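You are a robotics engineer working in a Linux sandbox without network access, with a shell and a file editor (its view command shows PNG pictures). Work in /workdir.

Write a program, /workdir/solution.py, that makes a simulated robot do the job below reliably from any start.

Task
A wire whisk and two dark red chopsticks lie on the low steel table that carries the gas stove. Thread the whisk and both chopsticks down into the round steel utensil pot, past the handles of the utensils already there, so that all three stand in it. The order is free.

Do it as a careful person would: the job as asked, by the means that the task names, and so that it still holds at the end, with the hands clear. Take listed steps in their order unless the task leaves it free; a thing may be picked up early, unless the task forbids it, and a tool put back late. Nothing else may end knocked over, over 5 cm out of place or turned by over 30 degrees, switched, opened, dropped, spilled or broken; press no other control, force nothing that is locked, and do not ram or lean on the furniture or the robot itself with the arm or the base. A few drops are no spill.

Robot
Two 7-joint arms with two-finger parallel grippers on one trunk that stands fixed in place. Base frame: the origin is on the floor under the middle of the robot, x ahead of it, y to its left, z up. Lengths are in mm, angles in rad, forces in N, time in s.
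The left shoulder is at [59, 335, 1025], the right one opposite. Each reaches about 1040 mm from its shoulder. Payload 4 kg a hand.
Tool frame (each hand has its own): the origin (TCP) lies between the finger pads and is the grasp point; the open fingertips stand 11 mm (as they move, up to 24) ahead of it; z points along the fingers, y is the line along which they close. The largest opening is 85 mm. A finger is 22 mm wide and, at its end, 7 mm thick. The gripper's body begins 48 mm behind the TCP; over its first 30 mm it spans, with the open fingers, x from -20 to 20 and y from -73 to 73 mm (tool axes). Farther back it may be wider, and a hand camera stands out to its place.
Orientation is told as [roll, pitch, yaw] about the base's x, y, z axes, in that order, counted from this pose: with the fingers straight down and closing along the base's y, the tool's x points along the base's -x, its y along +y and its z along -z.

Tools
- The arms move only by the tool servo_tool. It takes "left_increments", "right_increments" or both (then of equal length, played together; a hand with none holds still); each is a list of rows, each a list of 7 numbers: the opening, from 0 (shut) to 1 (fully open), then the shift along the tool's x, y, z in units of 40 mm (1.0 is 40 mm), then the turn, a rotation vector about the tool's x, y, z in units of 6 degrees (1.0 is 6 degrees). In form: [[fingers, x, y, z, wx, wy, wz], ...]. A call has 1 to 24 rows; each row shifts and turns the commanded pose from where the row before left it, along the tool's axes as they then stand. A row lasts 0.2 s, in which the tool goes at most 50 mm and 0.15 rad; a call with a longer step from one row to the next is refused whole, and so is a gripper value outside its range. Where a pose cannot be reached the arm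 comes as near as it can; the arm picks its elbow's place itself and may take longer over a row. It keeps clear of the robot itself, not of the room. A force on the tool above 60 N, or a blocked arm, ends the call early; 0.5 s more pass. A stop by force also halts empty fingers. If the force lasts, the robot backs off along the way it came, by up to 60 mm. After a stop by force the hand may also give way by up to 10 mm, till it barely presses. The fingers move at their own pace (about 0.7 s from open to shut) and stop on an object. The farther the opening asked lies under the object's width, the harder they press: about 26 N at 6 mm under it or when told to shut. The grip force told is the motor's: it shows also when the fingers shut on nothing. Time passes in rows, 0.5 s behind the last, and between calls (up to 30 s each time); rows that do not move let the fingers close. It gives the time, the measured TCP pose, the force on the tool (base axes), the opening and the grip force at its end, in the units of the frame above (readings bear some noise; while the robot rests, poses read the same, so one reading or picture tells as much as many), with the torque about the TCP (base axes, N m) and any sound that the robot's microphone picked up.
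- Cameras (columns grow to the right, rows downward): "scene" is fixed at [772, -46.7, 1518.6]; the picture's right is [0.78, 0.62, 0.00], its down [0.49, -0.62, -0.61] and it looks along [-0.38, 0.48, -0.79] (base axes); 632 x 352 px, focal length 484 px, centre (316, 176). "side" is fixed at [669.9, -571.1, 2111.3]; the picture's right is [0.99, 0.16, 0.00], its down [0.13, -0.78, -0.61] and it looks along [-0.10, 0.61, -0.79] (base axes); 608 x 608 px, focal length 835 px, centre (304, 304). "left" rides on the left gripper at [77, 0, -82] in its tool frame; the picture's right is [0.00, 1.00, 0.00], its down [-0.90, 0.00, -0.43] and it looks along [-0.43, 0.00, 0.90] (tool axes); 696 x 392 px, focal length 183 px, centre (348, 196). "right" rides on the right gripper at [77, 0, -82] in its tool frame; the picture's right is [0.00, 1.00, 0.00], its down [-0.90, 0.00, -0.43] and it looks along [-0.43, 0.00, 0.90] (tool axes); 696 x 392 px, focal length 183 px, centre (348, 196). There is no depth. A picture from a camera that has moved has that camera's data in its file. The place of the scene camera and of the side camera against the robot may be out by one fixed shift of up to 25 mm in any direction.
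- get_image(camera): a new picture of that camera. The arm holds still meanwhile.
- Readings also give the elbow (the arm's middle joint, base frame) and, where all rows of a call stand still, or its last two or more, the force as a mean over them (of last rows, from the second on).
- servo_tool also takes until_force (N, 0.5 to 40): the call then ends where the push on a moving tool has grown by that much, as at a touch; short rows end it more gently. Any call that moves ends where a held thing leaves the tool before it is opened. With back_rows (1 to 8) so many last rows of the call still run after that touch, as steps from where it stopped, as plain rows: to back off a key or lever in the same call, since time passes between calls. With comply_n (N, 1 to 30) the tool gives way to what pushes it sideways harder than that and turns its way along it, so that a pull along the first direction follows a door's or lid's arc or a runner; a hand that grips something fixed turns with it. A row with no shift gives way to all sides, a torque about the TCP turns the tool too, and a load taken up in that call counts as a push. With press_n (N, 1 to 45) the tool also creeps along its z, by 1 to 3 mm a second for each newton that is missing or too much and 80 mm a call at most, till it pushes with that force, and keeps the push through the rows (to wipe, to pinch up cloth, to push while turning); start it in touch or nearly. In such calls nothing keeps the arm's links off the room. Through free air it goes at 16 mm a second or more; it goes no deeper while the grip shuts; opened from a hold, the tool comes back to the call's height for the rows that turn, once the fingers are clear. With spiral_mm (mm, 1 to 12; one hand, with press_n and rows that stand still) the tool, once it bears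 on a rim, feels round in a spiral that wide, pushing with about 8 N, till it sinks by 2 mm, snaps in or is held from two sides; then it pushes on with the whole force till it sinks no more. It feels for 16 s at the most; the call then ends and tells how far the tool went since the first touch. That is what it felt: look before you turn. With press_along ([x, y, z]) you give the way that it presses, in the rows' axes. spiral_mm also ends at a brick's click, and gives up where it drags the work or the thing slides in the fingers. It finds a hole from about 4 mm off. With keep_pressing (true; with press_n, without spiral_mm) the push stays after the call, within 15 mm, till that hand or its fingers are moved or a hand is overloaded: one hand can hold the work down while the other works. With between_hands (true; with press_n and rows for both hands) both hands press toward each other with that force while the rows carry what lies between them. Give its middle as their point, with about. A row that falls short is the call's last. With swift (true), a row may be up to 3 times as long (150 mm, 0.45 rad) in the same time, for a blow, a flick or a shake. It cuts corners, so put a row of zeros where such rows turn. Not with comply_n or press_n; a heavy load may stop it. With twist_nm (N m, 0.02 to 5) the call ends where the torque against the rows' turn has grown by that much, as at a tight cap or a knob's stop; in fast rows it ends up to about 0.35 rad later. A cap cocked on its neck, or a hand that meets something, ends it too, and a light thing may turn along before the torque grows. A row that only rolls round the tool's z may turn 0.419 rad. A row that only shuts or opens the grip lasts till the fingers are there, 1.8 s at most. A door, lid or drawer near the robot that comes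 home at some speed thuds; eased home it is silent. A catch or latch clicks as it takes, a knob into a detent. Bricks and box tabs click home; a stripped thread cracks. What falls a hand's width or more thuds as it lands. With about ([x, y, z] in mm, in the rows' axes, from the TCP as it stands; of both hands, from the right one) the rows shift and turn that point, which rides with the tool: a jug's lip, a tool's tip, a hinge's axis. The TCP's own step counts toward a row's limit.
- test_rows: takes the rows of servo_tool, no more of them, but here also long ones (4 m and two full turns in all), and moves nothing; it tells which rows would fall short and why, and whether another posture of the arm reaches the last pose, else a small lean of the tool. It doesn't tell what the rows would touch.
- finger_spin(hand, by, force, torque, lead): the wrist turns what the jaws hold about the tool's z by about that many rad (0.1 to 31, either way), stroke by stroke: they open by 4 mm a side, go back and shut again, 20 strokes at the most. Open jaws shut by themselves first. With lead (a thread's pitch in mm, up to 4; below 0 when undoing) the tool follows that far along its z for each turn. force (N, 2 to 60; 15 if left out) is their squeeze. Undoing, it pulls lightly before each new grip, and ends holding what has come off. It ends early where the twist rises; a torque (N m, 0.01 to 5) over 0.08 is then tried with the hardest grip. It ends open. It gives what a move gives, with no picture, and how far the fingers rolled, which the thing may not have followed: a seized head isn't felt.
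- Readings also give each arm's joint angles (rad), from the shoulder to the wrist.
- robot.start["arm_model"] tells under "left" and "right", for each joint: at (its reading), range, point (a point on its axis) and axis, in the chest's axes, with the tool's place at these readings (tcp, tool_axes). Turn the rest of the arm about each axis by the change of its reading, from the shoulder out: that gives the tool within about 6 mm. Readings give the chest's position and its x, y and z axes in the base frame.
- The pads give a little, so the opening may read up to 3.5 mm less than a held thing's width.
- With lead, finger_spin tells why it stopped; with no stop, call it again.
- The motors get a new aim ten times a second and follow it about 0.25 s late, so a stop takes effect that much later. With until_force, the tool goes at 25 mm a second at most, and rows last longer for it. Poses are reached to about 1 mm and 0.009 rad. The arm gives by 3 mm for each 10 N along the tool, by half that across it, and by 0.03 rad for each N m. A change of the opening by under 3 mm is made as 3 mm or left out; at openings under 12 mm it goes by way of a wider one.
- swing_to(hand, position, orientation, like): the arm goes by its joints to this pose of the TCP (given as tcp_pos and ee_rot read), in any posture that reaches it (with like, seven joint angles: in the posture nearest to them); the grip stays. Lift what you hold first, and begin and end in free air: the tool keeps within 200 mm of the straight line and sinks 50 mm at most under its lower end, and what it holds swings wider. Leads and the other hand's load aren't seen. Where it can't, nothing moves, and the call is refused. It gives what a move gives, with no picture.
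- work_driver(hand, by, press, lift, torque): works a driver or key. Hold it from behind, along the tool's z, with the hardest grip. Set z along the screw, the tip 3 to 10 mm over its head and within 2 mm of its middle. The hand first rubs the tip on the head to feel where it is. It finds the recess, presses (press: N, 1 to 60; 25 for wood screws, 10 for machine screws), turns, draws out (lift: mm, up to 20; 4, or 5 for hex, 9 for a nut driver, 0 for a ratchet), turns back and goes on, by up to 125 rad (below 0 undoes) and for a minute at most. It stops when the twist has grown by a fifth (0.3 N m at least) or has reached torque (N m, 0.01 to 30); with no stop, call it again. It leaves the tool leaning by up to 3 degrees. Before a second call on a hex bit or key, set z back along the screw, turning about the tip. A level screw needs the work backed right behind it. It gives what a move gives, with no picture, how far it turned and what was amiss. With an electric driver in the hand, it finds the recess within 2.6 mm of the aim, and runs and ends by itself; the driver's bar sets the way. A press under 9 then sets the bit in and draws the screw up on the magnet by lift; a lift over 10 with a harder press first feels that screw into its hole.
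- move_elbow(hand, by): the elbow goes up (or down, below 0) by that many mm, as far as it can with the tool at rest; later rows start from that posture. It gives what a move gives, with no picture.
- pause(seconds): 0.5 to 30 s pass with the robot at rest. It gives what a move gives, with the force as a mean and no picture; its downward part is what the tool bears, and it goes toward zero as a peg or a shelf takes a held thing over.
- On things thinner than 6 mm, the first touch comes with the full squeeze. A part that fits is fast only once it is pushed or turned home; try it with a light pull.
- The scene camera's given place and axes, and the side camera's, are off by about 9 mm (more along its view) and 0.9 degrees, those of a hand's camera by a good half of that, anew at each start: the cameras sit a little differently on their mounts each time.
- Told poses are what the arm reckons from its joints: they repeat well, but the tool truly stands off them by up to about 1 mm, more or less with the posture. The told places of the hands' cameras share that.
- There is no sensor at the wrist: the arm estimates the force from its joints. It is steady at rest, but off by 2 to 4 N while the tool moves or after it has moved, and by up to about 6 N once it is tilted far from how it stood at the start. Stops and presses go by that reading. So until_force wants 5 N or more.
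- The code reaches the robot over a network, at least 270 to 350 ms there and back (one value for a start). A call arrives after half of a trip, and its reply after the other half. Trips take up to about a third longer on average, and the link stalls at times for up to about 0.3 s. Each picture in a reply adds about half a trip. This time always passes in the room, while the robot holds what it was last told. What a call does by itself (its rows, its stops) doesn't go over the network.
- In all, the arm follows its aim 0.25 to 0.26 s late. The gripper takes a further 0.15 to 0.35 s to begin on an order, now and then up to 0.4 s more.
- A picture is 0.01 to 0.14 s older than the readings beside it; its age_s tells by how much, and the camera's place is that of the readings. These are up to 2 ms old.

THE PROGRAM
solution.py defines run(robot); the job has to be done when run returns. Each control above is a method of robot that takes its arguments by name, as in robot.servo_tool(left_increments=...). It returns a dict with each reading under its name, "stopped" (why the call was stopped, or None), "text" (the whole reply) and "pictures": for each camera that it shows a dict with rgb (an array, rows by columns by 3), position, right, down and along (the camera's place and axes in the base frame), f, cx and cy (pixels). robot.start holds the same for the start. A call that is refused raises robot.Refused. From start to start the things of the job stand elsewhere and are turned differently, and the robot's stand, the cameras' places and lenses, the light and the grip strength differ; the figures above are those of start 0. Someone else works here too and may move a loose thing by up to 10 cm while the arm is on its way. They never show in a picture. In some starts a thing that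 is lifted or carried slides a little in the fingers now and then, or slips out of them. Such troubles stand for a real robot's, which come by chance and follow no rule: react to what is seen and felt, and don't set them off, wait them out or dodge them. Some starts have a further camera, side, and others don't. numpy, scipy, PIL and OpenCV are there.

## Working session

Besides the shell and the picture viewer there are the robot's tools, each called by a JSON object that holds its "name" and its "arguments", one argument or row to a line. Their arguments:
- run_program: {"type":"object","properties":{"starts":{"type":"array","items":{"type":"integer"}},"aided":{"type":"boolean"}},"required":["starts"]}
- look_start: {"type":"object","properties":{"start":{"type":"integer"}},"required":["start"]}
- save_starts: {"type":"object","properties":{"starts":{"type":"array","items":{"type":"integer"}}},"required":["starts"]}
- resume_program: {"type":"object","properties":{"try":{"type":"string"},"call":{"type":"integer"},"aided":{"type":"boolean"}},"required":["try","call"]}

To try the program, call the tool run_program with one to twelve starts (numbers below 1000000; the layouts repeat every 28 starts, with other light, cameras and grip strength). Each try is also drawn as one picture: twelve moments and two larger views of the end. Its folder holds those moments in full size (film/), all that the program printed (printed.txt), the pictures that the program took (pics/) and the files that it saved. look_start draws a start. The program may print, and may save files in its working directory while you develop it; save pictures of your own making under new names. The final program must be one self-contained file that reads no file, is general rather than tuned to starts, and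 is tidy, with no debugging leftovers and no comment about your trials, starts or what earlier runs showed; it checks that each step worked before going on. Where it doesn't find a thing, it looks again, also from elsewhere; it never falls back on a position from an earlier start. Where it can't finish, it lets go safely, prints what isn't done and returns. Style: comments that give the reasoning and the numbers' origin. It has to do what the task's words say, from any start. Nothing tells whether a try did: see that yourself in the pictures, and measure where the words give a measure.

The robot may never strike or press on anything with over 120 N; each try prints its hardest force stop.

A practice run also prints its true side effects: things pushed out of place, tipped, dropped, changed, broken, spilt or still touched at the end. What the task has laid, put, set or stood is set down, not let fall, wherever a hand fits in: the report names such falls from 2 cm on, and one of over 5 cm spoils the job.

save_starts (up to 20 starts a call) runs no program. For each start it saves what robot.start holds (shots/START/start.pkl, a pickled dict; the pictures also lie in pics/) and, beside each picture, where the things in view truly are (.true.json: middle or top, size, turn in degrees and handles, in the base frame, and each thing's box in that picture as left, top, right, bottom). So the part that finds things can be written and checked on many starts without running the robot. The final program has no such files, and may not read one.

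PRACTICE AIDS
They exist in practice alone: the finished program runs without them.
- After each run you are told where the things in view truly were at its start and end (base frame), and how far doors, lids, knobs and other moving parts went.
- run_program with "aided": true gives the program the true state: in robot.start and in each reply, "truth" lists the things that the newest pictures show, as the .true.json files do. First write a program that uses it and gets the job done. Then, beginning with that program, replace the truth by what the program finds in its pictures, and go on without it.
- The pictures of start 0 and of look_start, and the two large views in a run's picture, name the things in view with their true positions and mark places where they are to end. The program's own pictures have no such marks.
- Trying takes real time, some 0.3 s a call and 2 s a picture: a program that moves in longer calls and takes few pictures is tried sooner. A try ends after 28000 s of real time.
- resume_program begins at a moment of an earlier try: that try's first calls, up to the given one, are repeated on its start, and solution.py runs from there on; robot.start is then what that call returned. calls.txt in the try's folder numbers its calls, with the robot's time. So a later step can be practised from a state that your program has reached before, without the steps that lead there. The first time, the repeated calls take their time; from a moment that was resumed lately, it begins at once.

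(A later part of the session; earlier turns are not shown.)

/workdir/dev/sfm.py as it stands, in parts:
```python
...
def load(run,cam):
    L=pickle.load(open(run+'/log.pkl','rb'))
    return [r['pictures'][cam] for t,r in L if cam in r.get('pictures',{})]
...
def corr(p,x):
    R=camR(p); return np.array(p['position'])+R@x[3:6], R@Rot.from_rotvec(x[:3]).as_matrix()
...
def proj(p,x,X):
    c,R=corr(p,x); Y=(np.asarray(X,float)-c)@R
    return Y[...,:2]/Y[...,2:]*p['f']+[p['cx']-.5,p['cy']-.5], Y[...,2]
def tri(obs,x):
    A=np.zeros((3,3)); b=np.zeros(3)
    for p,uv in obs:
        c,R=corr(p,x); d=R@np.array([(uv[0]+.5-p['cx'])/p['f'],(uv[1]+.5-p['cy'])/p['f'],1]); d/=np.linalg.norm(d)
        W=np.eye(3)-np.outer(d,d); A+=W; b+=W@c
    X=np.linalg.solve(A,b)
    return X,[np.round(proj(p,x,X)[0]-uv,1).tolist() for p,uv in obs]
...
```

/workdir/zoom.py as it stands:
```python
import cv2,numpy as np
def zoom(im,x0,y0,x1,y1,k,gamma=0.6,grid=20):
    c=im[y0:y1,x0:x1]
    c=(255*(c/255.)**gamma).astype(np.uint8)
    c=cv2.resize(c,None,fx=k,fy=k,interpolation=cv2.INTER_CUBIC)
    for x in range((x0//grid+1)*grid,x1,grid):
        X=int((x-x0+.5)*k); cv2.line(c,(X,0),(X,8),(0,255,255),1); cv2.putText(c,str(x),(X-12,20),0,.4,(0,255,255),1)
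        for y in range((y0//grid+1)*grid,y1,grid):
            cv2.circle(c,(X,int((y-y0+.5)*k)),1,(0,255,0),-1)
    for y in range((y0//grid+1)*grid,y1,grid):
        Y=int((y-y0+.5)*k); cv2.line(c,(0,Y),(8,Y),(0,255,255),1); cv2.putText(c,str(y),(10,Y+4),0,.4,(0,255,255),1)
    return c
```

{"name": "run_program", "arguments": {
  "starts": [1,12],
  "aided": true
}}

```text
start 1: the program ran to its end; ended at 59 s after 31 calls; force stops 0; side effects: none; picture: runs/008_start1/film.png
truly, at the start (base frame, mm): whisk middle [646.0, -15.0, 707.0], turned -177.0 degrees; red lacquer chopstick middle [706.0, -199.0, 683.0], turned 0.0 degrees; red lacquer chopstick middle [630.0, -120.0, 683.0], turned 0.0 degrees; black wok middle [712.0, 236.0, 912.0], turned -132.0 degrees; near burner knob middle [532.0, 295.0, 789.0], turned to 0.0 degrees (shut 0.0, open 160.0); glass wok lid middle [765.0, 295.0, 984.0], turned 0.0 degrees; slotted wooden block middle [845.0, -115.0, 750.0], turned 0.0 degrees; steel worktop first drawer middle [750.0, -575.0, 648.0], slid to 0.0 (shut 0.0, open 464.0); steel skimmer middle [916.0, -30.0, 811.0], turned 64.0 degrees; steel ladle middle [932.0, -32.0, 820.0], turned 60.0 degrees
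truly, at the end (base frame, mm): whisk middle [644.0, -17.0, 707.0], turned -177.0 degrees; red lacquer chopstick middle [706.0, -199.0, 683.0], turned 0.0 degrees; red lacquer chopstick middle [630.0, -120.0, 683.0], turned 0.0 degrees; slotted wooden block middle [845.0, -115.0, 750.0], turned 0.0 degrees; steel skimmer middle [916.0, -30.0, 811.0], turned 64.0 degrees; steel ladle middle [932.0, -32.0, 820.0], turned 60.0 degrees; black wok middle [712.0, 236.0, 912.0], turned -132.0 degrees; steel utensil pot middle [935.0, 15.0, 755.0], turned 0.0 degrees; near burner knob middle [532.0, 295.0, 789.0], turned to 0.0 degrees (shut 0.0, open 160.0); steel wok turner middle [952.0, -27.0, 826.0], turned 59.0 degrees; glass wok lid middle [765.0, 295.0, 984.0], turned 0.0 degrees; far burner knob middle [532.0, 630.0, 789.0], turned to 0.0 degrees (shut 0.0, open 160.0)
truly, parts that move: near burner knob turns from 0 (shut) to 160 (open) degrees: 0 at the start, 0 to 0 on the way, 0 at the end; steel worktop first drawer slides from 0 (shut) to 464 (open) mm: 0 at the start, 0 to 0 on the way, 0 at the end; far burner knob turns from 0 (shut) to 160 (open) degrees: 0 at the start, 0 to 0 on the way, 0 at the end
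q [ 0.01 -0.    0.02 -0.   -0.    0.    0.  ] maxmove 2.42 dt 8.0 None fkerr [0.1 0.1 0.3]
{'name': 'whisk', 'centre': [646.0, -15.0, 707.0], 'size': [289.0, 56.0, 53.0], 'yaw': -177.0, 'tilt': 0, 'foot_top_z': [680.0, 733.0], 'handles': [[726.0, -9.0, 694.0]]}
    T [646.0, -15.0, 707.0] -177.0 0 h [122.   -2.4 109.4] c [41.7 -0.3 97. ] 85.3 0.0 None
    T [646.0, -15.0, 707.0] -177.0 0 h [120.3  -0.8  12.4] c [40.1  0.5 -1.1] 85.3 0.0 None
s 185
    T [646.0, -16.0, 707.0] -177.0 0 h [120.2  -0.8  13. ] c [40.1  1.5 -0.7] 42.1 20.8 None
    T [646.0, -16.0, 720.0] -177.0 6 h [118.7  -0.4  25.5] c [40.4  1.5  4.8] 42.1 20.9 None
    T [643.0, -17.0, 748.0] -177.0 19 h [110.   -0.6  54.6] c [37.6  1.6 16.8] 41.8 20.6 None
    T [646.0, -17.0, 707.0] -177.0 0 h [ 1.199e+02 -1.000e-01  1.260e+01] c [39.8  1.6 -0.8] 41.8 20.3 None
    T [646.0, -17.0, 707.0] -177.0 0 h [119.8  -0.   12.5] c [39.7  1.7 -0.9] 85.3 0.1 None
    T [646.0, -17.0, 707.0] -177.0 0 h [121.    0.  110.7] c [40.7  1.8 97.8] 85.0 0.1 None
    T [646.0, -17.0, 707.0] -177.0 0 h [140.4  -1.6 111.8] c [60.2  0.2 98.8] 85.3 0.1 None
    T [646.0, -17.0, 707.0] -177.0 0 h [140.6  -1.4  10.3] c [60.5  0.5 -2.9] 85.3 0.1 None
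s 205
    T [646.0, -17.0, 707.0] -177.0 0 h [140.6  -1.5  10.9] c [60.5  0.5 -2.3] 49.3 20.3 None
    T [646.0, -18.0, 720.0] -177.0 6 h [138.2  -1.5  26.4] c [60.   0.5  5.2] 49.3 19.6 None
    T [643.0, -18.0, 745.0] -177.0 18 h [129.8  -1.9  55.6] c [57.5  0.5 19.8] 49.3 19.7 None
    T [645.0, -17.0, 707.0] -177.0 0 h [140.3  -1.1  11.2] c [60.   0.8 -1.6] 49.3 20.1 None
    T [645.0, -17.0, 707.0] -177.0 0 h [139.3  -0.8  11.3] c [60.   1.4 -1.5] 85.3 0.0 None
    T [645.0, -17.0, 707.0] -177.0 0 h [138.4  -4.2 111.7] c [59.2 -1.4 98.3] 85.3 0.1 None
    T [645.0, -17.0, 707.0] -177.0 0 h [ 99.9  -2.4 110.5] c [20.6  0.5 97.9] 85.3 0.0 None
    T [645.0, -17.0, 707.0] -177.0 0 h [99.6 -2.6 10.7] c [20.4  0.4 -2.5] 85.3 0.0 None
s 165
    T [645.0, -18.0, 707.0] -176.0 1 h [99.9 -1.8 11. ] c [20.7  1.3 -2.2] 34.6 20.9 None
    T [646.0, -19.0, 723.0] -176.0 8 h [98.4 -1.6 25.2] c [21.1  1.6  2.2] 34.6 20.6 None
    T [644.0, -18.0, 758.0] -176.0 16 h [94.2 -2.2 41.4] c [20.   1.1  7.4] 34.6 21.3 None
    T [645.0, -18.0, 707.0] -177.0 1 h [99.5 -1.2 11.3] c [20.2  1.8 -1.9] 34.6 20.1 None
    T [644.0, -17.0, 707.0] -177.0 0 h [99.4 -2.1 11.2] c [19.1 -0.2 -1.4] 85.3 0.1 None
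    T [644.0, -17.0, 707.0] -177.0 0 h [ 99.5  -1.2 110.4] c [19.3  0.7 97.2] 85.3 0.1 None

start 12: the program ran to its end; ended at 47 s after 22 calls; force stops 0; side effects: whisk is still touched; picture: runs/008_start12/film.png
truly, at the start (base frame, mm): whisk middle [680.0, -20.0, 707.0], turned 0.0 degrees; red lacquer chopstick middle [709.0, -216.0, 683.0], turned 174.0 degrees; red lacquer chopstick middle [630.0, -120.0, 683.0], turned 0.0 degrees; black wok middle [712.0, 236.0, 912.0], turned -132.0 degrees; near burner knob middle [532.0, 295.0, 789.0], turned to 0.0 degrees (shut 0.0, open 160.0); glass wok lid middle [765.0, 295.0, 984.0], turned 0.0 degrees
truly, at the end (base frame, mm): whisk middle [580.0, -39.0, 976.0], turned 13.0 degrees; red lacquer chopstick middle [709.0, -216.0, 683.0], turned 174.0 degrees; red lacquer chopstick middle [630.0, -120.0, 683.0], turned 0.0 degrees; steel skimmer middle [916.0, -30.0, 811.0], turned 64.0 degrees; steel ladle middle [932.0, -32.0, 820.0], turned 60.0 degrees; black wok middle [712.0, 236.0, 912.0], turned -132.0 degrees; glass wok lid middle [765.0, 295.0, 984.0], turned 0.0 degrees; steel wok turner middle [952.0, -27.0, 826.0], turned 59.0 degrees; slotted wooden block middle [866.0, -106.0, 750.0], turned 1.0 degrees; near burner knob middle [532.0, 295.0, 789.0], turned to 0.0 degrees (shut 0.0, open 160.0); steel utensil pot middle [935.0, 15.0, 755.0], turned 0.0 degrees; far burner knob middle [532.0, 630.0, 789.0], turned to 0.0 degrees (shut 0.0, open 160.0)
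truly, parts that move: near burner knob turns from 0 (shut) to 160 (open) degrees: 0 at the start, 0 to 0 on the way, 0 at the end; far burner knob turns from 0 (shut) to 160 (open) degrees: 0 at the start, 0 to 0 on the way, 0 at the end
move left [ 400  350 1100] err [ 0.5 -0.2 -0.5] 0.002 q [-0.92, 0.154, -0.991, 1.593, 0.127, 1.464, 3.063] F [1.9, 0.3, -0.1] w 85.1 t 2.6 []
move right [ 450 -300 1050] err [ 0.3 -0.4  0.3] 0.004 q [-0.703, 0.387, -1.101, 1.588, 0.351, 1.379, 2.707] F [0.3, -0.4, 0.8] w 85.1 t 4.1 []
swing right [ 500 -200  950] err [-0.1 -0.3  0.3] 0.005 q [ 0.25  0.44 -0.05  1.61  0.03  1.09 -0.31] dq [-0.01  0.   -0.02 -0.01  0.    0.01 -0.  ] maxmove 3.02 dt 9.7 None fkerr [-0.2  0.7 -0.4]
{'name': 'whisk', 'centre': [680.0, -20.0, 707.0], 'size': [289.0, 56.0, 53.0], 'yaw': 0.0, 'tilt': 0, 'foot_top_z': [680.0, 733.0], 'handles': [[600.0, -22.0, 694.0]]}
swing right [729. -20. 811.] err [-0.   0.1 -0.5] 0.005 q [ 0.64  0.95  0.15  1.33  0.54  0.39 -1.04] dq [ 0.02  0.    0.03 -0.   -0.07 -0.    0.05] maxmove 0.72 dt 3.6 None fkerr [ 0.2 -0.1  0.2]
    T [680.0, -20.0, 707.0] 0.0 0 h [-169.1    6.4  -66.1] c [-97.5   3.4 -28.2] 86.8 1.4 None
    T [692.0, -39.0, 707.0] 13.0 62 h [-138.8   27.9  -78.1] c [-66.6  19.5 -41.7] 54.1 20.6 stopped in row 3 (right hand): the held thing left the tool; the commanded pose is now the measured one
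    T [677.0, -39.0, 775.0] 13.0 62 h [-138.5   27.3  -77.7] c [-66.4  19.2 -41.2] 54.1 21.5 None
    T [637.0, -40.0, 843.0] 13.0 61 h [-138.7   28.3  -78. ] c [-66.5  20.2 -41.5] 54.1 21.4 None
    T [576.0, -40.0, 895.0] 13.0 62 h [-138.8   27.8  -77.6] c [-66.4  19.9 -41.5] 54.1 21.5 None
    T [519.0, -40.0, 918.0] 13.0 61 h [-139.1   28.1  -78.4] c [-66.7  20.3 -42.2] 54.1 21.9 None
    T [580.0, -40.0, 977.0] 13.0 61 h [-139.2   27.3  -77.6] c [-66.8  19.4 -41.6] 54.1 21.3 None
    T [581.0, -38.0, 964.0] 13.0 60 h [-139.4   27.4  -77.5] c [-67.2  19.1 -40.9] 54.1 21.6 None
    T [586.0, -39.0, 951.0] 14.0 59 h [-139.3   27.5  -76.8] c [-66.6  19.6 -41.1] 54.1 21.6 None
    T [593.0, -39.0, 938.0] 15.0 60 h [-139.6   28.3  -77.5] c [-67.2  19.4 -40.7] 54.1 21.7 None
    T [600.0, -39.0, 928.0] 18.0 61 h [-139.    27.5  -77.2] c [-67.   19.5 -40.7] 54.1 21.7 None
    T [593.0, -39.0, 938.0] 15.0 60 h [-139.5   27.5  -76.9] c [-66.9  19.3 -40.8] 54.1 21.7 None
    T [586.0, -39.0, 950.0] 14.0 59 h [-139.1   28.2  -77.5] c [-67.3  19.1 -41. ] 54.1 21.9 None
    T [581.0, -40.0, 965.0] 14.0 60 h [-138.9   27.8  -77. ] c [-67.2  20.1 -41.4] 54.1 21.9 None
    T [580.0, -39.0, 975.0] 13.0 61 h [-139.4   28.1  -76.3] c [-67.1  20.1 -40. ] 54.1 21.5 None
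```

```bash
cd /workdir; for r in $(ls -d runs/* | tail -2); do echo $r; cut -c1-200 $r/printed.txt | tail -n +4; done
```

```text
runs/008_start1
{'name': 'whisk', 'centre': [646.0, -15.0, 707.0], 'size': [289.0, 56.0, 53.0], 'yaw': -177.0, 'tilt': 0, 'foot_top_z': [680.0, 733.0], 'handles': [[726.0, -9.0, 694.0]]}
    T [646.0, -15.0, 707.0] -177.0 0 h [122.   -2.4 109.4] c [41.7 -0.3 97. ] 85.3 0.0 None
    T [646.0, -15.0, 707.0] -177.0 0 h [120.3  -0.8  12.4] c [40.1  0.5 -1.1] 85.3 0.0 None
s 185
    T [646.0, -16.0, 707.0] -177.0 0 h [120.2  -0.8  13. ] c [40.1  1.5 -0.7] 42.1 20.8 None
    T [646.0, -16.0, 720.0] -177.0 6 h [118.7  -0.4  25.5] c [40.4  1.5  4.8] 42.1 20.9 None
    T [643.0, -17.0, 748.0] -177.0 19 h [110.   -0.6  54.6] c [37.6  1.6 16.8] 41.8 20.6 None
    T [646.0, -17.0, 707.0] -177.0 0 h [ 1.199e+02 -1.000e-01  1.260e+01] c [39.8  1.6 -0.8] 41.8 20.3 None
    T [646.0, -17.0, 707.0] -177.0 0 h [119.8  -0.   12.5] c [39.7  1.7 -0.9] 85.3 0.1 None
    T [646.0, -17.0, 707.0] -177.0 0 h [121.    0.  110.7] c [40.7  1.8 97.8] 85.0 0.1 None
    T [646.0, -17.0, 707.0] -177.0 0 h [140.4  -1.6 111.8] c [60.2  0.2 98.8] 85.3 0.1 None
    T [646.0, -17.0, 707.0] -177.0 0 h [140.6  -1.4  10.3] c [60.5  0.5 -2.9] 85.3 0.1 None
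s 205
    T [646.0, -17.0, 707.0] -177.0 0 h [140.6  -1.5  10.9] c [60.5  0.5 -2.3] 49.3 20.3 None
    T [646.0, -18.0, 720.0] -177.0 6 h [138.2  -1.5  26.4] c [60.   0.5  5.2] 49.3 19.6 None
    T [643.0, -18.0, 745.0] -177.0 18 h [129.8  -1.9  55.6] c [57.5  0.5 19.8] 49.3 19.7 None
    T [645.0, -17.0, 707.0] -177.0 0 h [140.3  -1.1  11.2] c [60.   0.8 -1.6] 49.3 20.1 None
    T [645.0, -17.0, 707.0] -177.0 0 h [139.3  -0.8  11.3] c [60.   1.4 -1.5] 85.3 0.0 None
    T [645.0, -17.0, 707.0] -177.0 0 h [138.4  -4.2 111.7] c [59.2 -1.4 98.3] 85.3 0.1 None
    T [645.0, -17.0, 707.0] -177.0 0 h [ 99.9  -2.4 110.5] c [20.6  0.5 97.9] 85.3 0.0 None
    T [645.0, -17.0, 707.0] -177.0 0 h [99.6 -2.6 10.7] c [20.4  0.4 -2.5] 85.3 0.0 None
s 165
    T [645.0, -18.0, 707.0] -176.0 1 h [99.9 -1.8 11. ] c [20.7  1.3 -2.2] 34.6 20.9 None
    T [646.0, -19.0, 723.0] -176.0 8 h [98.4 -1.6 25.2] c [21.1  1.6  2.2] 34.6 20.6 None
    T [644.0, -18.0, 758.0] -176.0 16 h [94.2 -2.2 41.4] c [20.   1.1  7.4] 34.6 21.3 None
    T [645.0, -18.0, 707.0] -177.0 1 h [99.5 -1.2 11.3] c [20.2  1.8 -1.9] 34.6 20.1 None
    T [644.0, -17.0, 707.0] -177.0 0 h [99.4 -2.1 11.2] c [19.1 -0.2 -1.4] 85.3 0.1 None
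    T [644.0, -17.0, 707.0] -177.0 0 h [ 99.5  -1.2 110.4] c [19.3  0.7 97.2] 85.3 0.1 None
runs/008_start12
{'name': 'whisk', 'centre': [680.0, -20.0, 707.0], 'size': [289.0, 56.0, 53.0], 'yaw': 0.0, 'tilt': 0, 'foot_top_z': [680.0, 733.0], 'handles': [[600.0, -22.0, 694.0]]}
swing right [729. -20. 811.] err [-0.   0.1 -0.5] 0.005 q [ 0.64  0.95  0.15  1.33  0.54  0.39 -1.04] dq [ 0.02  0.    0.03 -0.   -0.07 -0.    0.05] maxmove 0.72 dt 3.6 None fkerr [ 0.2 -0.1  0.2]
    T [680.0, -20.0, 707.0] 0.0 0 h [-169.1    6.4  -66.1] c [-97.5   3.4 -28.2] 86.8 1.4 None
    T [692.0, -39.0, 707.0] 13.0 62 h [-138.8   27.9  -78.1] c [-66.6  19.5 -41.7] 54.1 20.6 stopped in row 3 (right hand): the held thing left the tool; the commanded pose is now the measured one
    T [677.0, -39.0, 775.0] 13.0 62 h [-138.5   27.3  -77.7] c [-66.4  19.2 -41.2] 54.1 21.5 None
    T [637.0, -40.0, 843.0] 13.0 61 h [-138.7   28.3  -78. ] c [-66.5  20.2 -41.5] 54.1 21.4 None
    T [576.0, -40.0, 895.0] 13.0 62 h [-138.8   27.8  -77.6] c [-66.4  19.9 -41.5] 54.1 21.5 None
    T [519.0, -40.0, 918.0] 13.0 61 h [-139.1   28.1  -78.4] c [-66.7  20.3 -42.2] 54.1 21.9 None
    T [580.0, -40.0, 977.0] 13.0 61 h [-139.2   27.3  -77.6] c [-66.8  19.4 -41.6] 54.1 21.3 None
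    T [581.0, -38.0, 964.0] 13.0 60 h [-139.4   27.4  -77.5] c [-67.2  19.1 -40.9] 54.1 21.6 None
    T [586.0, -39.0, 951.0] 14.0 59 h [-139.3   27.5  -76.8] c [-66.6  19.6 -41.1] 54.1 21.6 None
    T [593.0, -39.0, 938.0] 15.0 60 h [-139.6   28.3  -77.5] c [-67.2  19.4 -40.7] 54.1 21.7 None
    T [600.0, -39.0, 928.0] 18.0 61 h [-139.    27.5  -77.2] c [-67.   19.5 -40.7] 54.1 21.7 None
    T [593.0, -39.0, 938.0] 15.0 60 h [-139.5   27.5  -76.9] c [-66.9  19.3 -40.8] 54.1 21.7 None
    T [586.0, -39.0, 950.0] 14.0 59 h [-139.1   28.2  -77.5] c [-67.3  19.1 -41. ] 54.1 21.9 None
    T [581.0, -40.0, 965.0] 14.0 60 h [-138.9   27.8  -77. ] c [-67.2  20.1 -41.4] 54.1 21.9 None
    T [580.0, -39.0, 975.0] 13.0 61 h [-139.4   28.1  -76.3] c [-67.1  20.1 -40. ] 54.1 21.5 None
```

```bash
cd /workdir; cat > t5.py <<'E'
import sys; sys.path.insert(0,'dev')
from sfm import *
from zoom import zoom
x=np.load('v/x1.npy')
P=load('runs/003_start1','right'); Q=load('runs/004_start1','right')
th=np.linspace(0,2*np.pi,60)
circ=lambda c,r,z: np.c_[c[0]+r*np.cos(th),c[1]+r*np.sin(th),th*0+z]
seg=lambda a,b: np.linspace(a,b,25)
M=[(circ((935,15),58,830),(0,255,0)),(circ((935,15),55,684),(0,160,0)),(circ((765,295),166,950),(0,255,0)),(seg([655,172,925],[550,56,945]),(0,255,0)),
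 (seg([557,125,822],[985,125,822]),(255,255,0)),(seg([537,125,720],[985,125,720]),(255,255,0)),(seg([985,125,822],[985,400,822]),(255,255,0)),(seg([985,125,822],[985,125,720]),(255,255,0)),
 (seg([470,-257,800],[1180,-257,800]),(255,255,0)),(seg([520,-250,680],[1180,-250,680]),(255,255,0)),
 (seg([945,-160,680],[945,-70,680]),(255,0,255)),(seg([945,-160,710],[945,-70,710]),(255,0,255)),(seg([850,-160,820],[850,-70,820]),(255,0,255))]
for hd,c,col in (([960,12,735],[932,-32,820],(0,0,255)),([927,31,733],[916,-30,811],(0,255,255)),([954,31,735],[952,-27,826],(255,128,0))):
    hd=np.array(hd,float); e=np.array(c)-hd; e/=np.linalg.norm(e); a=hd-e*(hd[2]-684)/e[2]; print(a,a+e*309); M.append((seg(a,a+e*309),col))
ims=[]
for p,box in ((Q[4],(120,0,520,225)),(Q[5],(220,120,540,300)),(Q[7],(260,180,580,360)),(P[10],(230,220,486,364))):
    k=960/(box[2]-box[0]); im=zoom(p['rgb'][:,:,::-1].copy(),*box,k,grid=1000)
    for X,col in M:
        uv,z=proj(p,x,X)
        for u in ((uv-box[:2]+.5)*k)[z>0]: cv2.circle(im,(int(u[0]),int(u[1])),1,col,-1)
    ims.append(im[:540])
cv2.imwrite('v/a.png',np.vstack([np.hstack(ims[:2]),np.hstack(ims[2:])]))
E
python3 t5.py
```

```text
[976.8  38.4 684. ] [890.04108402 -97.9354394  947.37528066]
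[933.91025641  69.32051282 684.        ] [ 899.79379109 -119.87079485  925.91675407]
[955.12087912  63.50549451 684.        ] [ 949.39497393 -102.54575593  944.52868602]
```

View /workdir/v/a.png

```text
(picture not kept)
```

```bash
cd /workdir; ls . dev runs; cat > t6.py <<'E'
import sys; sys.path.insert(0,'dev')
from sfm import *
x=np.load('v/x1.npy')
P=load('runs/003_start1','right'); Q=load('runs/004_start1','right')
def px(box,u,v,ox=0,oy=0):
    k=960/(box[2]-box[0]); return (box[0]+(u-ox)/k-.5,box[1]+(v-oy)/k-.5)
b1,b2,b3,b4=(120,0,520,225),(220,120,540,300),(260,180,580,360),(230,220,486,364)
def onz(p,uv,z):
    c,R=corr(p,x); d=R@np.array([(uv[0]+.5-p['cx'])/p['f'],(uv[1]+.5-p['cy'])/p['f'],1]); return (c+d*(z-c[2])/d[2]).round(1)
print('stove screw',tri([(Q[4],px(b1,322,201)),(Q[5],px(b2,1162,191,960)),(Q[7],px(b3,28,672,0,540))],x))
print('stove back corner',tri([(Q[4],px(b1,350,178)),(Q[5],px(b2,1200,172,960)),(Q[7],px(b3,88,650,0,540))],x))
print('stove back low',tri([(Q[4],px(b1,417,263)),(Q[5],px(b2,1224,268,960)),(Q[7],px(b3,124,775,0,540))],x))
print('block back',onz(Q[4],px(b1,620,262),680),onz(Q[4],px(b1,620,262),710),tri([(Q[4],px(b1,620,262)),(Q[5],px(b2,1471,354,960))],x))
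print('worktop',onz(Q[5],px(b2,1785,100,960),800),onz(Q[4],px(b1,905,250),800),onz(Q[4],px(b1,810,28),680),onz(Q[4],px(b1,835,500),680))
for n,u in (('skim foot near',(203,897)),('skim foot far',(212,874))): print(n,onz(Q[7],px(b3,*u,0,540),686))
for n,u in (('skim rim near',(478,960)),('rim l',(128,850)),('rim t',(305,660)),('rim b',(320,1053)),('turner rim',(470,765))): print(n,onz(Q[7],px(b3,*u,0,540),830))
print('skim rim near',onz(Q[5],px(b2,1450,326,960),830),'floor',[onz(Q[7],px(b3,*u,0,540),684) for u in ((400,950),(310,1050),(200,940))])
print('wok handle',tri([(P[2],(522,197)),(Q[2],(196,263))],x))
E
python3 t6.py
```

```text
.:
dev
mont.py
pics
runs
shots
solution.py
start0
summ.py
t1.py
t2.py
t3.py
t4.py
t5.py
v
zoom.py

dev:
base.py
e1.py
e2.py
e3.py
e4.py
e5.py
kin.py
sfm.py

runs:
003_start1
004_start1
005_start1
006_start1
007_start1
008_start1
008_start12
stove screw (array([940.66773766, 136.11814607, 839.1977077 ]), [[0.3, 0.0], [0.1, 0.2], [-0.5, -0.5]])
stove back corner (array([965.91733073, 126.52059053, 826.98954124]), [[-1.1, 0.1], [0.1, 0.6], [1.4, -0.5]])
stove back low (array([952.05462272, 122.13610732, 732.1877954 ]), [[-0.8, 0.8], [0.8, -1.2], [0.3, 1.2]])
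block back [964.1 -67.4 680. ] [947.  -68.1 710. ] (array([941.88292765, -68.05391169, 718.33732398]), [[-0.1, 0.2], [0.2, -0.1]])
worktop [1168.5 -245.8  800. ] [ 884.5 -244.4  800. ] [1174.3 -245.6  680. ] [ 731.7 -247.1  680. ]
skim foot near [925.5  67.  686. ]
skim foot far [937.6  67.4 686. ]
skim rim near [910.9 -39.2 830. ]
rim l [900.  68. 830.]
rim t [991.5  39.4 830. ]
rim b [875.3  -3.9 830. ]
turner rim [969.6 -29.7 830. ]
skim rim near [911.9 -39.1 830. ] floor [array([941.1, -36.9, 684. ]), array([886.9,  -6.5, 684. ]), array([907.4,  60. , 684. ])]
wok handle (array([553.69267791,  62.66479559, 939.99767181]), [[-2.4, -0.4], [-2.0, 0.8]])
```

```bash
cd /workdir; ls; ls dev runs v | head -120; cat dev/base.py dev/kin.py dev/sfm.py
```

```text
dev
mont.py
pics
runs
shots
solution.py
start0
summ.py
t1.py
t2.py
t3.py
t4.py
t5.py
t6.py
v
zoom.py
dev:
base.py
e1.py
e2.py
e3.py
e4.py
e5.py
kin.py
sfm.py

runs:
003_start1
004_start1
005_start1
006_start1
007_start1
008_start1
008_start12

v:
a.png
b.png
c.png
m0.png
m1.png
x1.npy
import numpy as np, pickle, time
from scipy.spatial.transform import Rotation as Rot
R0=np.diag([-1.,1,-1])
def rpy2R(r): return Rot.from_euler('xyz',r).as_matrix()@R0
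def R2rpy(R): return Rot.from_matrix(R@R0).as_euler('xyz')
def rv(v): return Rot.from_rotvec(v).as_matrix()
class Bot:
    def __init__(s,robot):
        s.r=robot; s.last=robot.start; s.log=[]; s.grip={'left':1.,'right':1.}
    def pose(s,h): return np.array(s.last[h+'_tcp_pos'],float), rpy2R(s.last[h+'_ee_rot'])
    def rec(s,rep,tag=''):
        if 'left_tcp_pos' in rep: s.last=rep
        s.log.append((tag,rep)); return rep
    def rows(s,h,p,R,step=40,turn=0.12,grip=None):
        p0,Ra=s.pose(h); g=s.grip[h] if grip is None else grip
        w=Rot.from_matrix(Ra.T@R).as_rotvec(); d=np.array(p,float)-p0
        n=int(max(1,np.ceil(np.linalg.norm(d)/step),np.ceil(np.linalg.norm(w)/turn)))
        out=[]
        for i in range(n):
            Ri=Ra@rv(w*i/n)
            out.append([float(g)]+(Ri.T@d/n/40).tolist()+(w/n/np.radians(6)).tolist())
        return out
    def move(s,h,p,R,step=40,turn=0.12,grip=None,**kw):
        rows=s.rows(h,p,R,step,turn,grip)
        if grip is not None: s.grip[h]=grip
        for i in range(0,len(rows),24):
            t=time.time()
            rep=s.rec(s.r.servo_tool(**{h+'_increments':rows[i:i+24]},**kw),'move')
            if rep['stopped']: print('STOP',rep['stopped']); break
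        q,Q=s.pose(h)
        print('move',h,np.round(p),'err',np.round(q-p,1),round(np.linalg.norm(Rot.from_matrix(Q.T@R).as_rotvec()),3),'q',rep[h+'_joint angles'],'F',rep[h+'_force'],'w',rep[h+'_width'],'t',rep['t'],list(rep.get('pictures',{})))
        return rep
    def pic(s,c):
        return s.rec(s.r.get_image(camera=c),'pic '+c)
    def save(s):
        pickle.dump([('start',s.r.start)]+s.log,open('log.pkl','wb'))
class Arm:
    def __init__(s,start,h):
        m=start['arm_model'][h]
        C=np.array(start['chest axes'],float).T; c=np.array(start['chest position'],float)
        s.at=np.array(m['at']); s.lo,s.hi=np.array(m['range']).T
        s.pt=np.array(m['point'])@C.T+c; s.ax=np.array(m['axis'])@C.T; s.ax/=np.linalg.norm(s.ax,axis=1)[:,None]
        s.tcp=C@m['tcp']+c; s.R=Rot.from_matrix(C@np.array(m['tool_axes']).T).as_matrix()
        s.K=np.array([[[0,-a[2],a[1]],[a[2],0,-a[0]],[-a[1],a[0],0]] for a in s.ax]); s.K2=s.K@s.K
    def fk(s,q):
        q=np.atleast_2d(q); n=len(q); d=q-s.at
        R=np.broadcast_to(np.eye(3),(n,3,3)); t=np.zeros((n,3)); P=np.empty((n,7,3)); A=np.empty((n,7,3))
        for j in range(7):
            P[:,j]=R@s.pt[j]+t; A[:,j]=R@s.ax[j]
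            R=R@(np.eye(3)+np.sin(d[:,j])[:,None,None]*s.K[j]+(1-np.cos(d[:,j]))[:,None,None]*s.K2[j])
            t=P[:,j]-R@s.pt[j]
        return R@s.tcp+t,R@s.R,P,A
    def ik(s,p,R,q,iters=40,margin=0.1):
        q=np.array(np.atleast_2d(q),float)
        for i in range(iters):
            t,Q,P,A=s.fk(q)
            e=np.c_[(p-t)/400,Rot.from_matrix(R@Q.transpose(0,2,1)).as_rotvec()]
            J=np.concatenate([np.cross(A,t[:,None]-P)/400,A],2).transpose(0,2,1)
            dq=(J.transpose(0,2,1)@np.linalg.solve(J@J.transpose(0,2,1)+1e-3*np.eye(6),e[...,None]))[...,0]
            dq*=np.minimum(1,0.4/(abs(dq).max(1,keepdims=True)+1e-9))
            q=np.clip(q+dq,s.lo+margin,s.hi-margin)
        return q,np.linalg.norm(e,axis=1)<0.004
def best_q(arm,p,R,qnow,w=0.1,n=200):
    rng=np.random.default_rng(0)
    q0=np.array([0,.8,0,1.2,0,.8,0])+rng.uniform(-1,1,(n,7))*[1.5,.5,1.5,.5,2.5,1,3]
    q,ok=arm.ik(np.array(p,float),R,q0); q=q[ok]
    if not len(q): return None
    P=arm.fk(q)[2]
    cost=-P[:,3,2]/200+((q/arm.hi)**8).sum(1)*3+w*np.linalg.norm(q-qnow,axis=1)
    return q[np.argmin(cost)]
def look_R(z,xhint):
    z=np.array(z,float); z/=np.linalg.norm(z); x=np.array(xhint,float); x-=z*(x@z); x/=np.linalg.norm(x)
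    return np.array([x,np.cross(z,x),z]).T
def swing(b,arm,h,p,R):
    q=best_q(arm,p,R,np.array(b.last[h+'_joint angles']))
    if q is None: print('no ik',p); return
    t0=b.last['t']; q0=np.array(b.last[h+'_joint angles'])
    try: rep=b.rec(b.r.swing_to(hand=h,position=[float(v) for v in p],orientation=R2rpy(R).tolist(),like=q.tolist()),'swing')
    except b.r.Refused as e: print('refused',e); return
    pp,Q=b.pose(h)
    print('swing',h,np.round(p),'err',np.round(pp-p,1),round(np.linalg.norm(Rot.from_matrix(Q.T@R).as_rotvec()),3),'q',q.round(2),'dq',(rep[h+'_joint angles']-q).round(2),'maxmove',abs(q-q0).max().round(2),'dt',round(rep['t']-t0,1),rep['stopped'],'fkerr',(arm.fk(rep[h+'_joint angles'])[0][0]-pp).round(1))
    return rep
import numpy as np, cv2, pickle, json, glob
from scipy.spatial.transform import Rotation as Rot
from scipy.optimize import least_squares
def load(run,cam):
    L=pickle.load(open(run+'/log.pkl','rb'))
    return [r['pictures'][cam] for t,r in L if cam in r.get('pictures',{})]
def camR(p):
    M=np.array([p['right'],p['down'],p['along']]).T
    u,_,v=np.linalg.svd(M); return u@v
def corr(p,x):
    R=camR(p); return np.array(p['position'])+R@x[3:6], R@Rot.from_rotvec(x[:3]).as_matrix()
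def gripmask(shape):
    m=np.full(shape[:2],255,np.uint8)
    for s in (1,-1):
        poly=np.array([[-68,228],[-98,228],[-148,300],[-215,308],[-305,392],[-55,392],[-68,300]])*[s,1]+[348,0]
        cv2.fillPoly(m,[poly.astype(np.int32)],0)
    m[360:]=0
    return m
def feats(p):
    g=cv2.cvtColor(p['rgb'],cv2.COLOR_RGB2GRAY)
    s=cv2.SIFT_create(contrastThreshold=0.015,enable_precise_upscale=True)
    k,d=s.detectAndCompute(g,gripmask(g.shape))
    uv=np.array([a.pt for a in k])+0.5
    d=np.sqrt(d/(d.sum(1,keepdims=True)+1e-9))
    return np.c_[(uv-[p['cx'],p['cy']])/p['f'],np.ones(len(uv))],d
def epi(pa,pb,ra,rb,x):
    ca,Ra=corr(pa,x); cb,Rb=corr(pb,x)
    t=cb-ca; t/=np.linalg.norm(t)
    E=Ra.T@np.array([[0,-t[2],t[1]],[t[2],0,-t[0]],[-t[1],t[0],0]])@Rb
    la=rb@E.T; lb=ra@E
    return pa['f']*(ra*la).sum(1)/np.sqrt((la[:,:2]**2).sum(1)+(lb[:,:2]**2).sum(1))
def calib(P,verbose=True):
    F=[feats(p) for p in P]; M=[]
    bf=cv2.BFMatcher()
    for i in range(len(P)):
        for j in range(i):
            if np.linalg.norm(np.array(P[i]['position'])-P[j]['position'])<30: continue
            m=[a for a,b in bf.knnMatch(F[i][1],F[j][1],k=2) if a.distance<0.78*b.distance]
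            if len(m)<5: continue
            ra=F[i][0][[a.queryIdx for a in m]]; rb=F[j][0][[a.trainIdx for a in m]]
            ok=abs(epi(P[i],P[j],ra,rb,np.zeros(6)))<6
            if ok.sum()>4: M.append((i,j,ra[ok],rb[ok]))
    def res(x): return np.concatenate([epi(P[i],P[j],ra,rb,x) for i,j,ra,rb in M]+[x[:3]/0.01*0.3,x[3:]/4*0.3])
    x=np.zeros(6)
    for sc in (2,0.7,0.3):
        s=least_squares(res,x,loss='cauchy',f_scale=sc,x_scale=[.01]*3+[4]*3); x=s.x
    r=res(x)
    if verbose:
        print('n',len(r),'med',np.median(abs(r)),'med0',np.median(abs(res(x*0))),'x',np.degrees(x[:3]).round(2),x[3:].round(2))
        C=np.linalg.inv(s.jac.T@s.jac)*0.3**2; print('sd',np.degrees(np.sqrt(np.diag(C))[:3]).round(3),np.sqrt(np.diag(C))[3:].round(2))
    return x
def proj(p,x,X):
    c,R=corr(p,x); Y=(np.asarray(X,float)-c)@R
    return Y[...,:2]/Y[...,2:]*p['f']+[p['cx']-.5,p['cy']-.5], Y[...,2]
def tri(obs,x):
    A=np.zeros((3,3)); b=np.zeros(3)
    for p,uv in obs:
        c,R=corr(p,x); d=R@np.array([(uv[0]+.5-p['cx'])/p['f'],(uv[1]+.5-p['cy'])/p['f'],1]); d/=np.linalg.norm(d)
        W=np.eye(3)-np.outer(d,d); A+=W; b+=W@c
    X=np.linalg.solve(A,b)
    return X,[np.round(proj(p,x,X)[0]-uv,1).tolist() for p,uv in obs]
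if __name__=='__main__':
    P=load('runs/003_start1','right'); print(len(P))
    x=calib(P); np.save('v/x1.npy',x)
    calib(P[::2]); calib(P[1::2])
```

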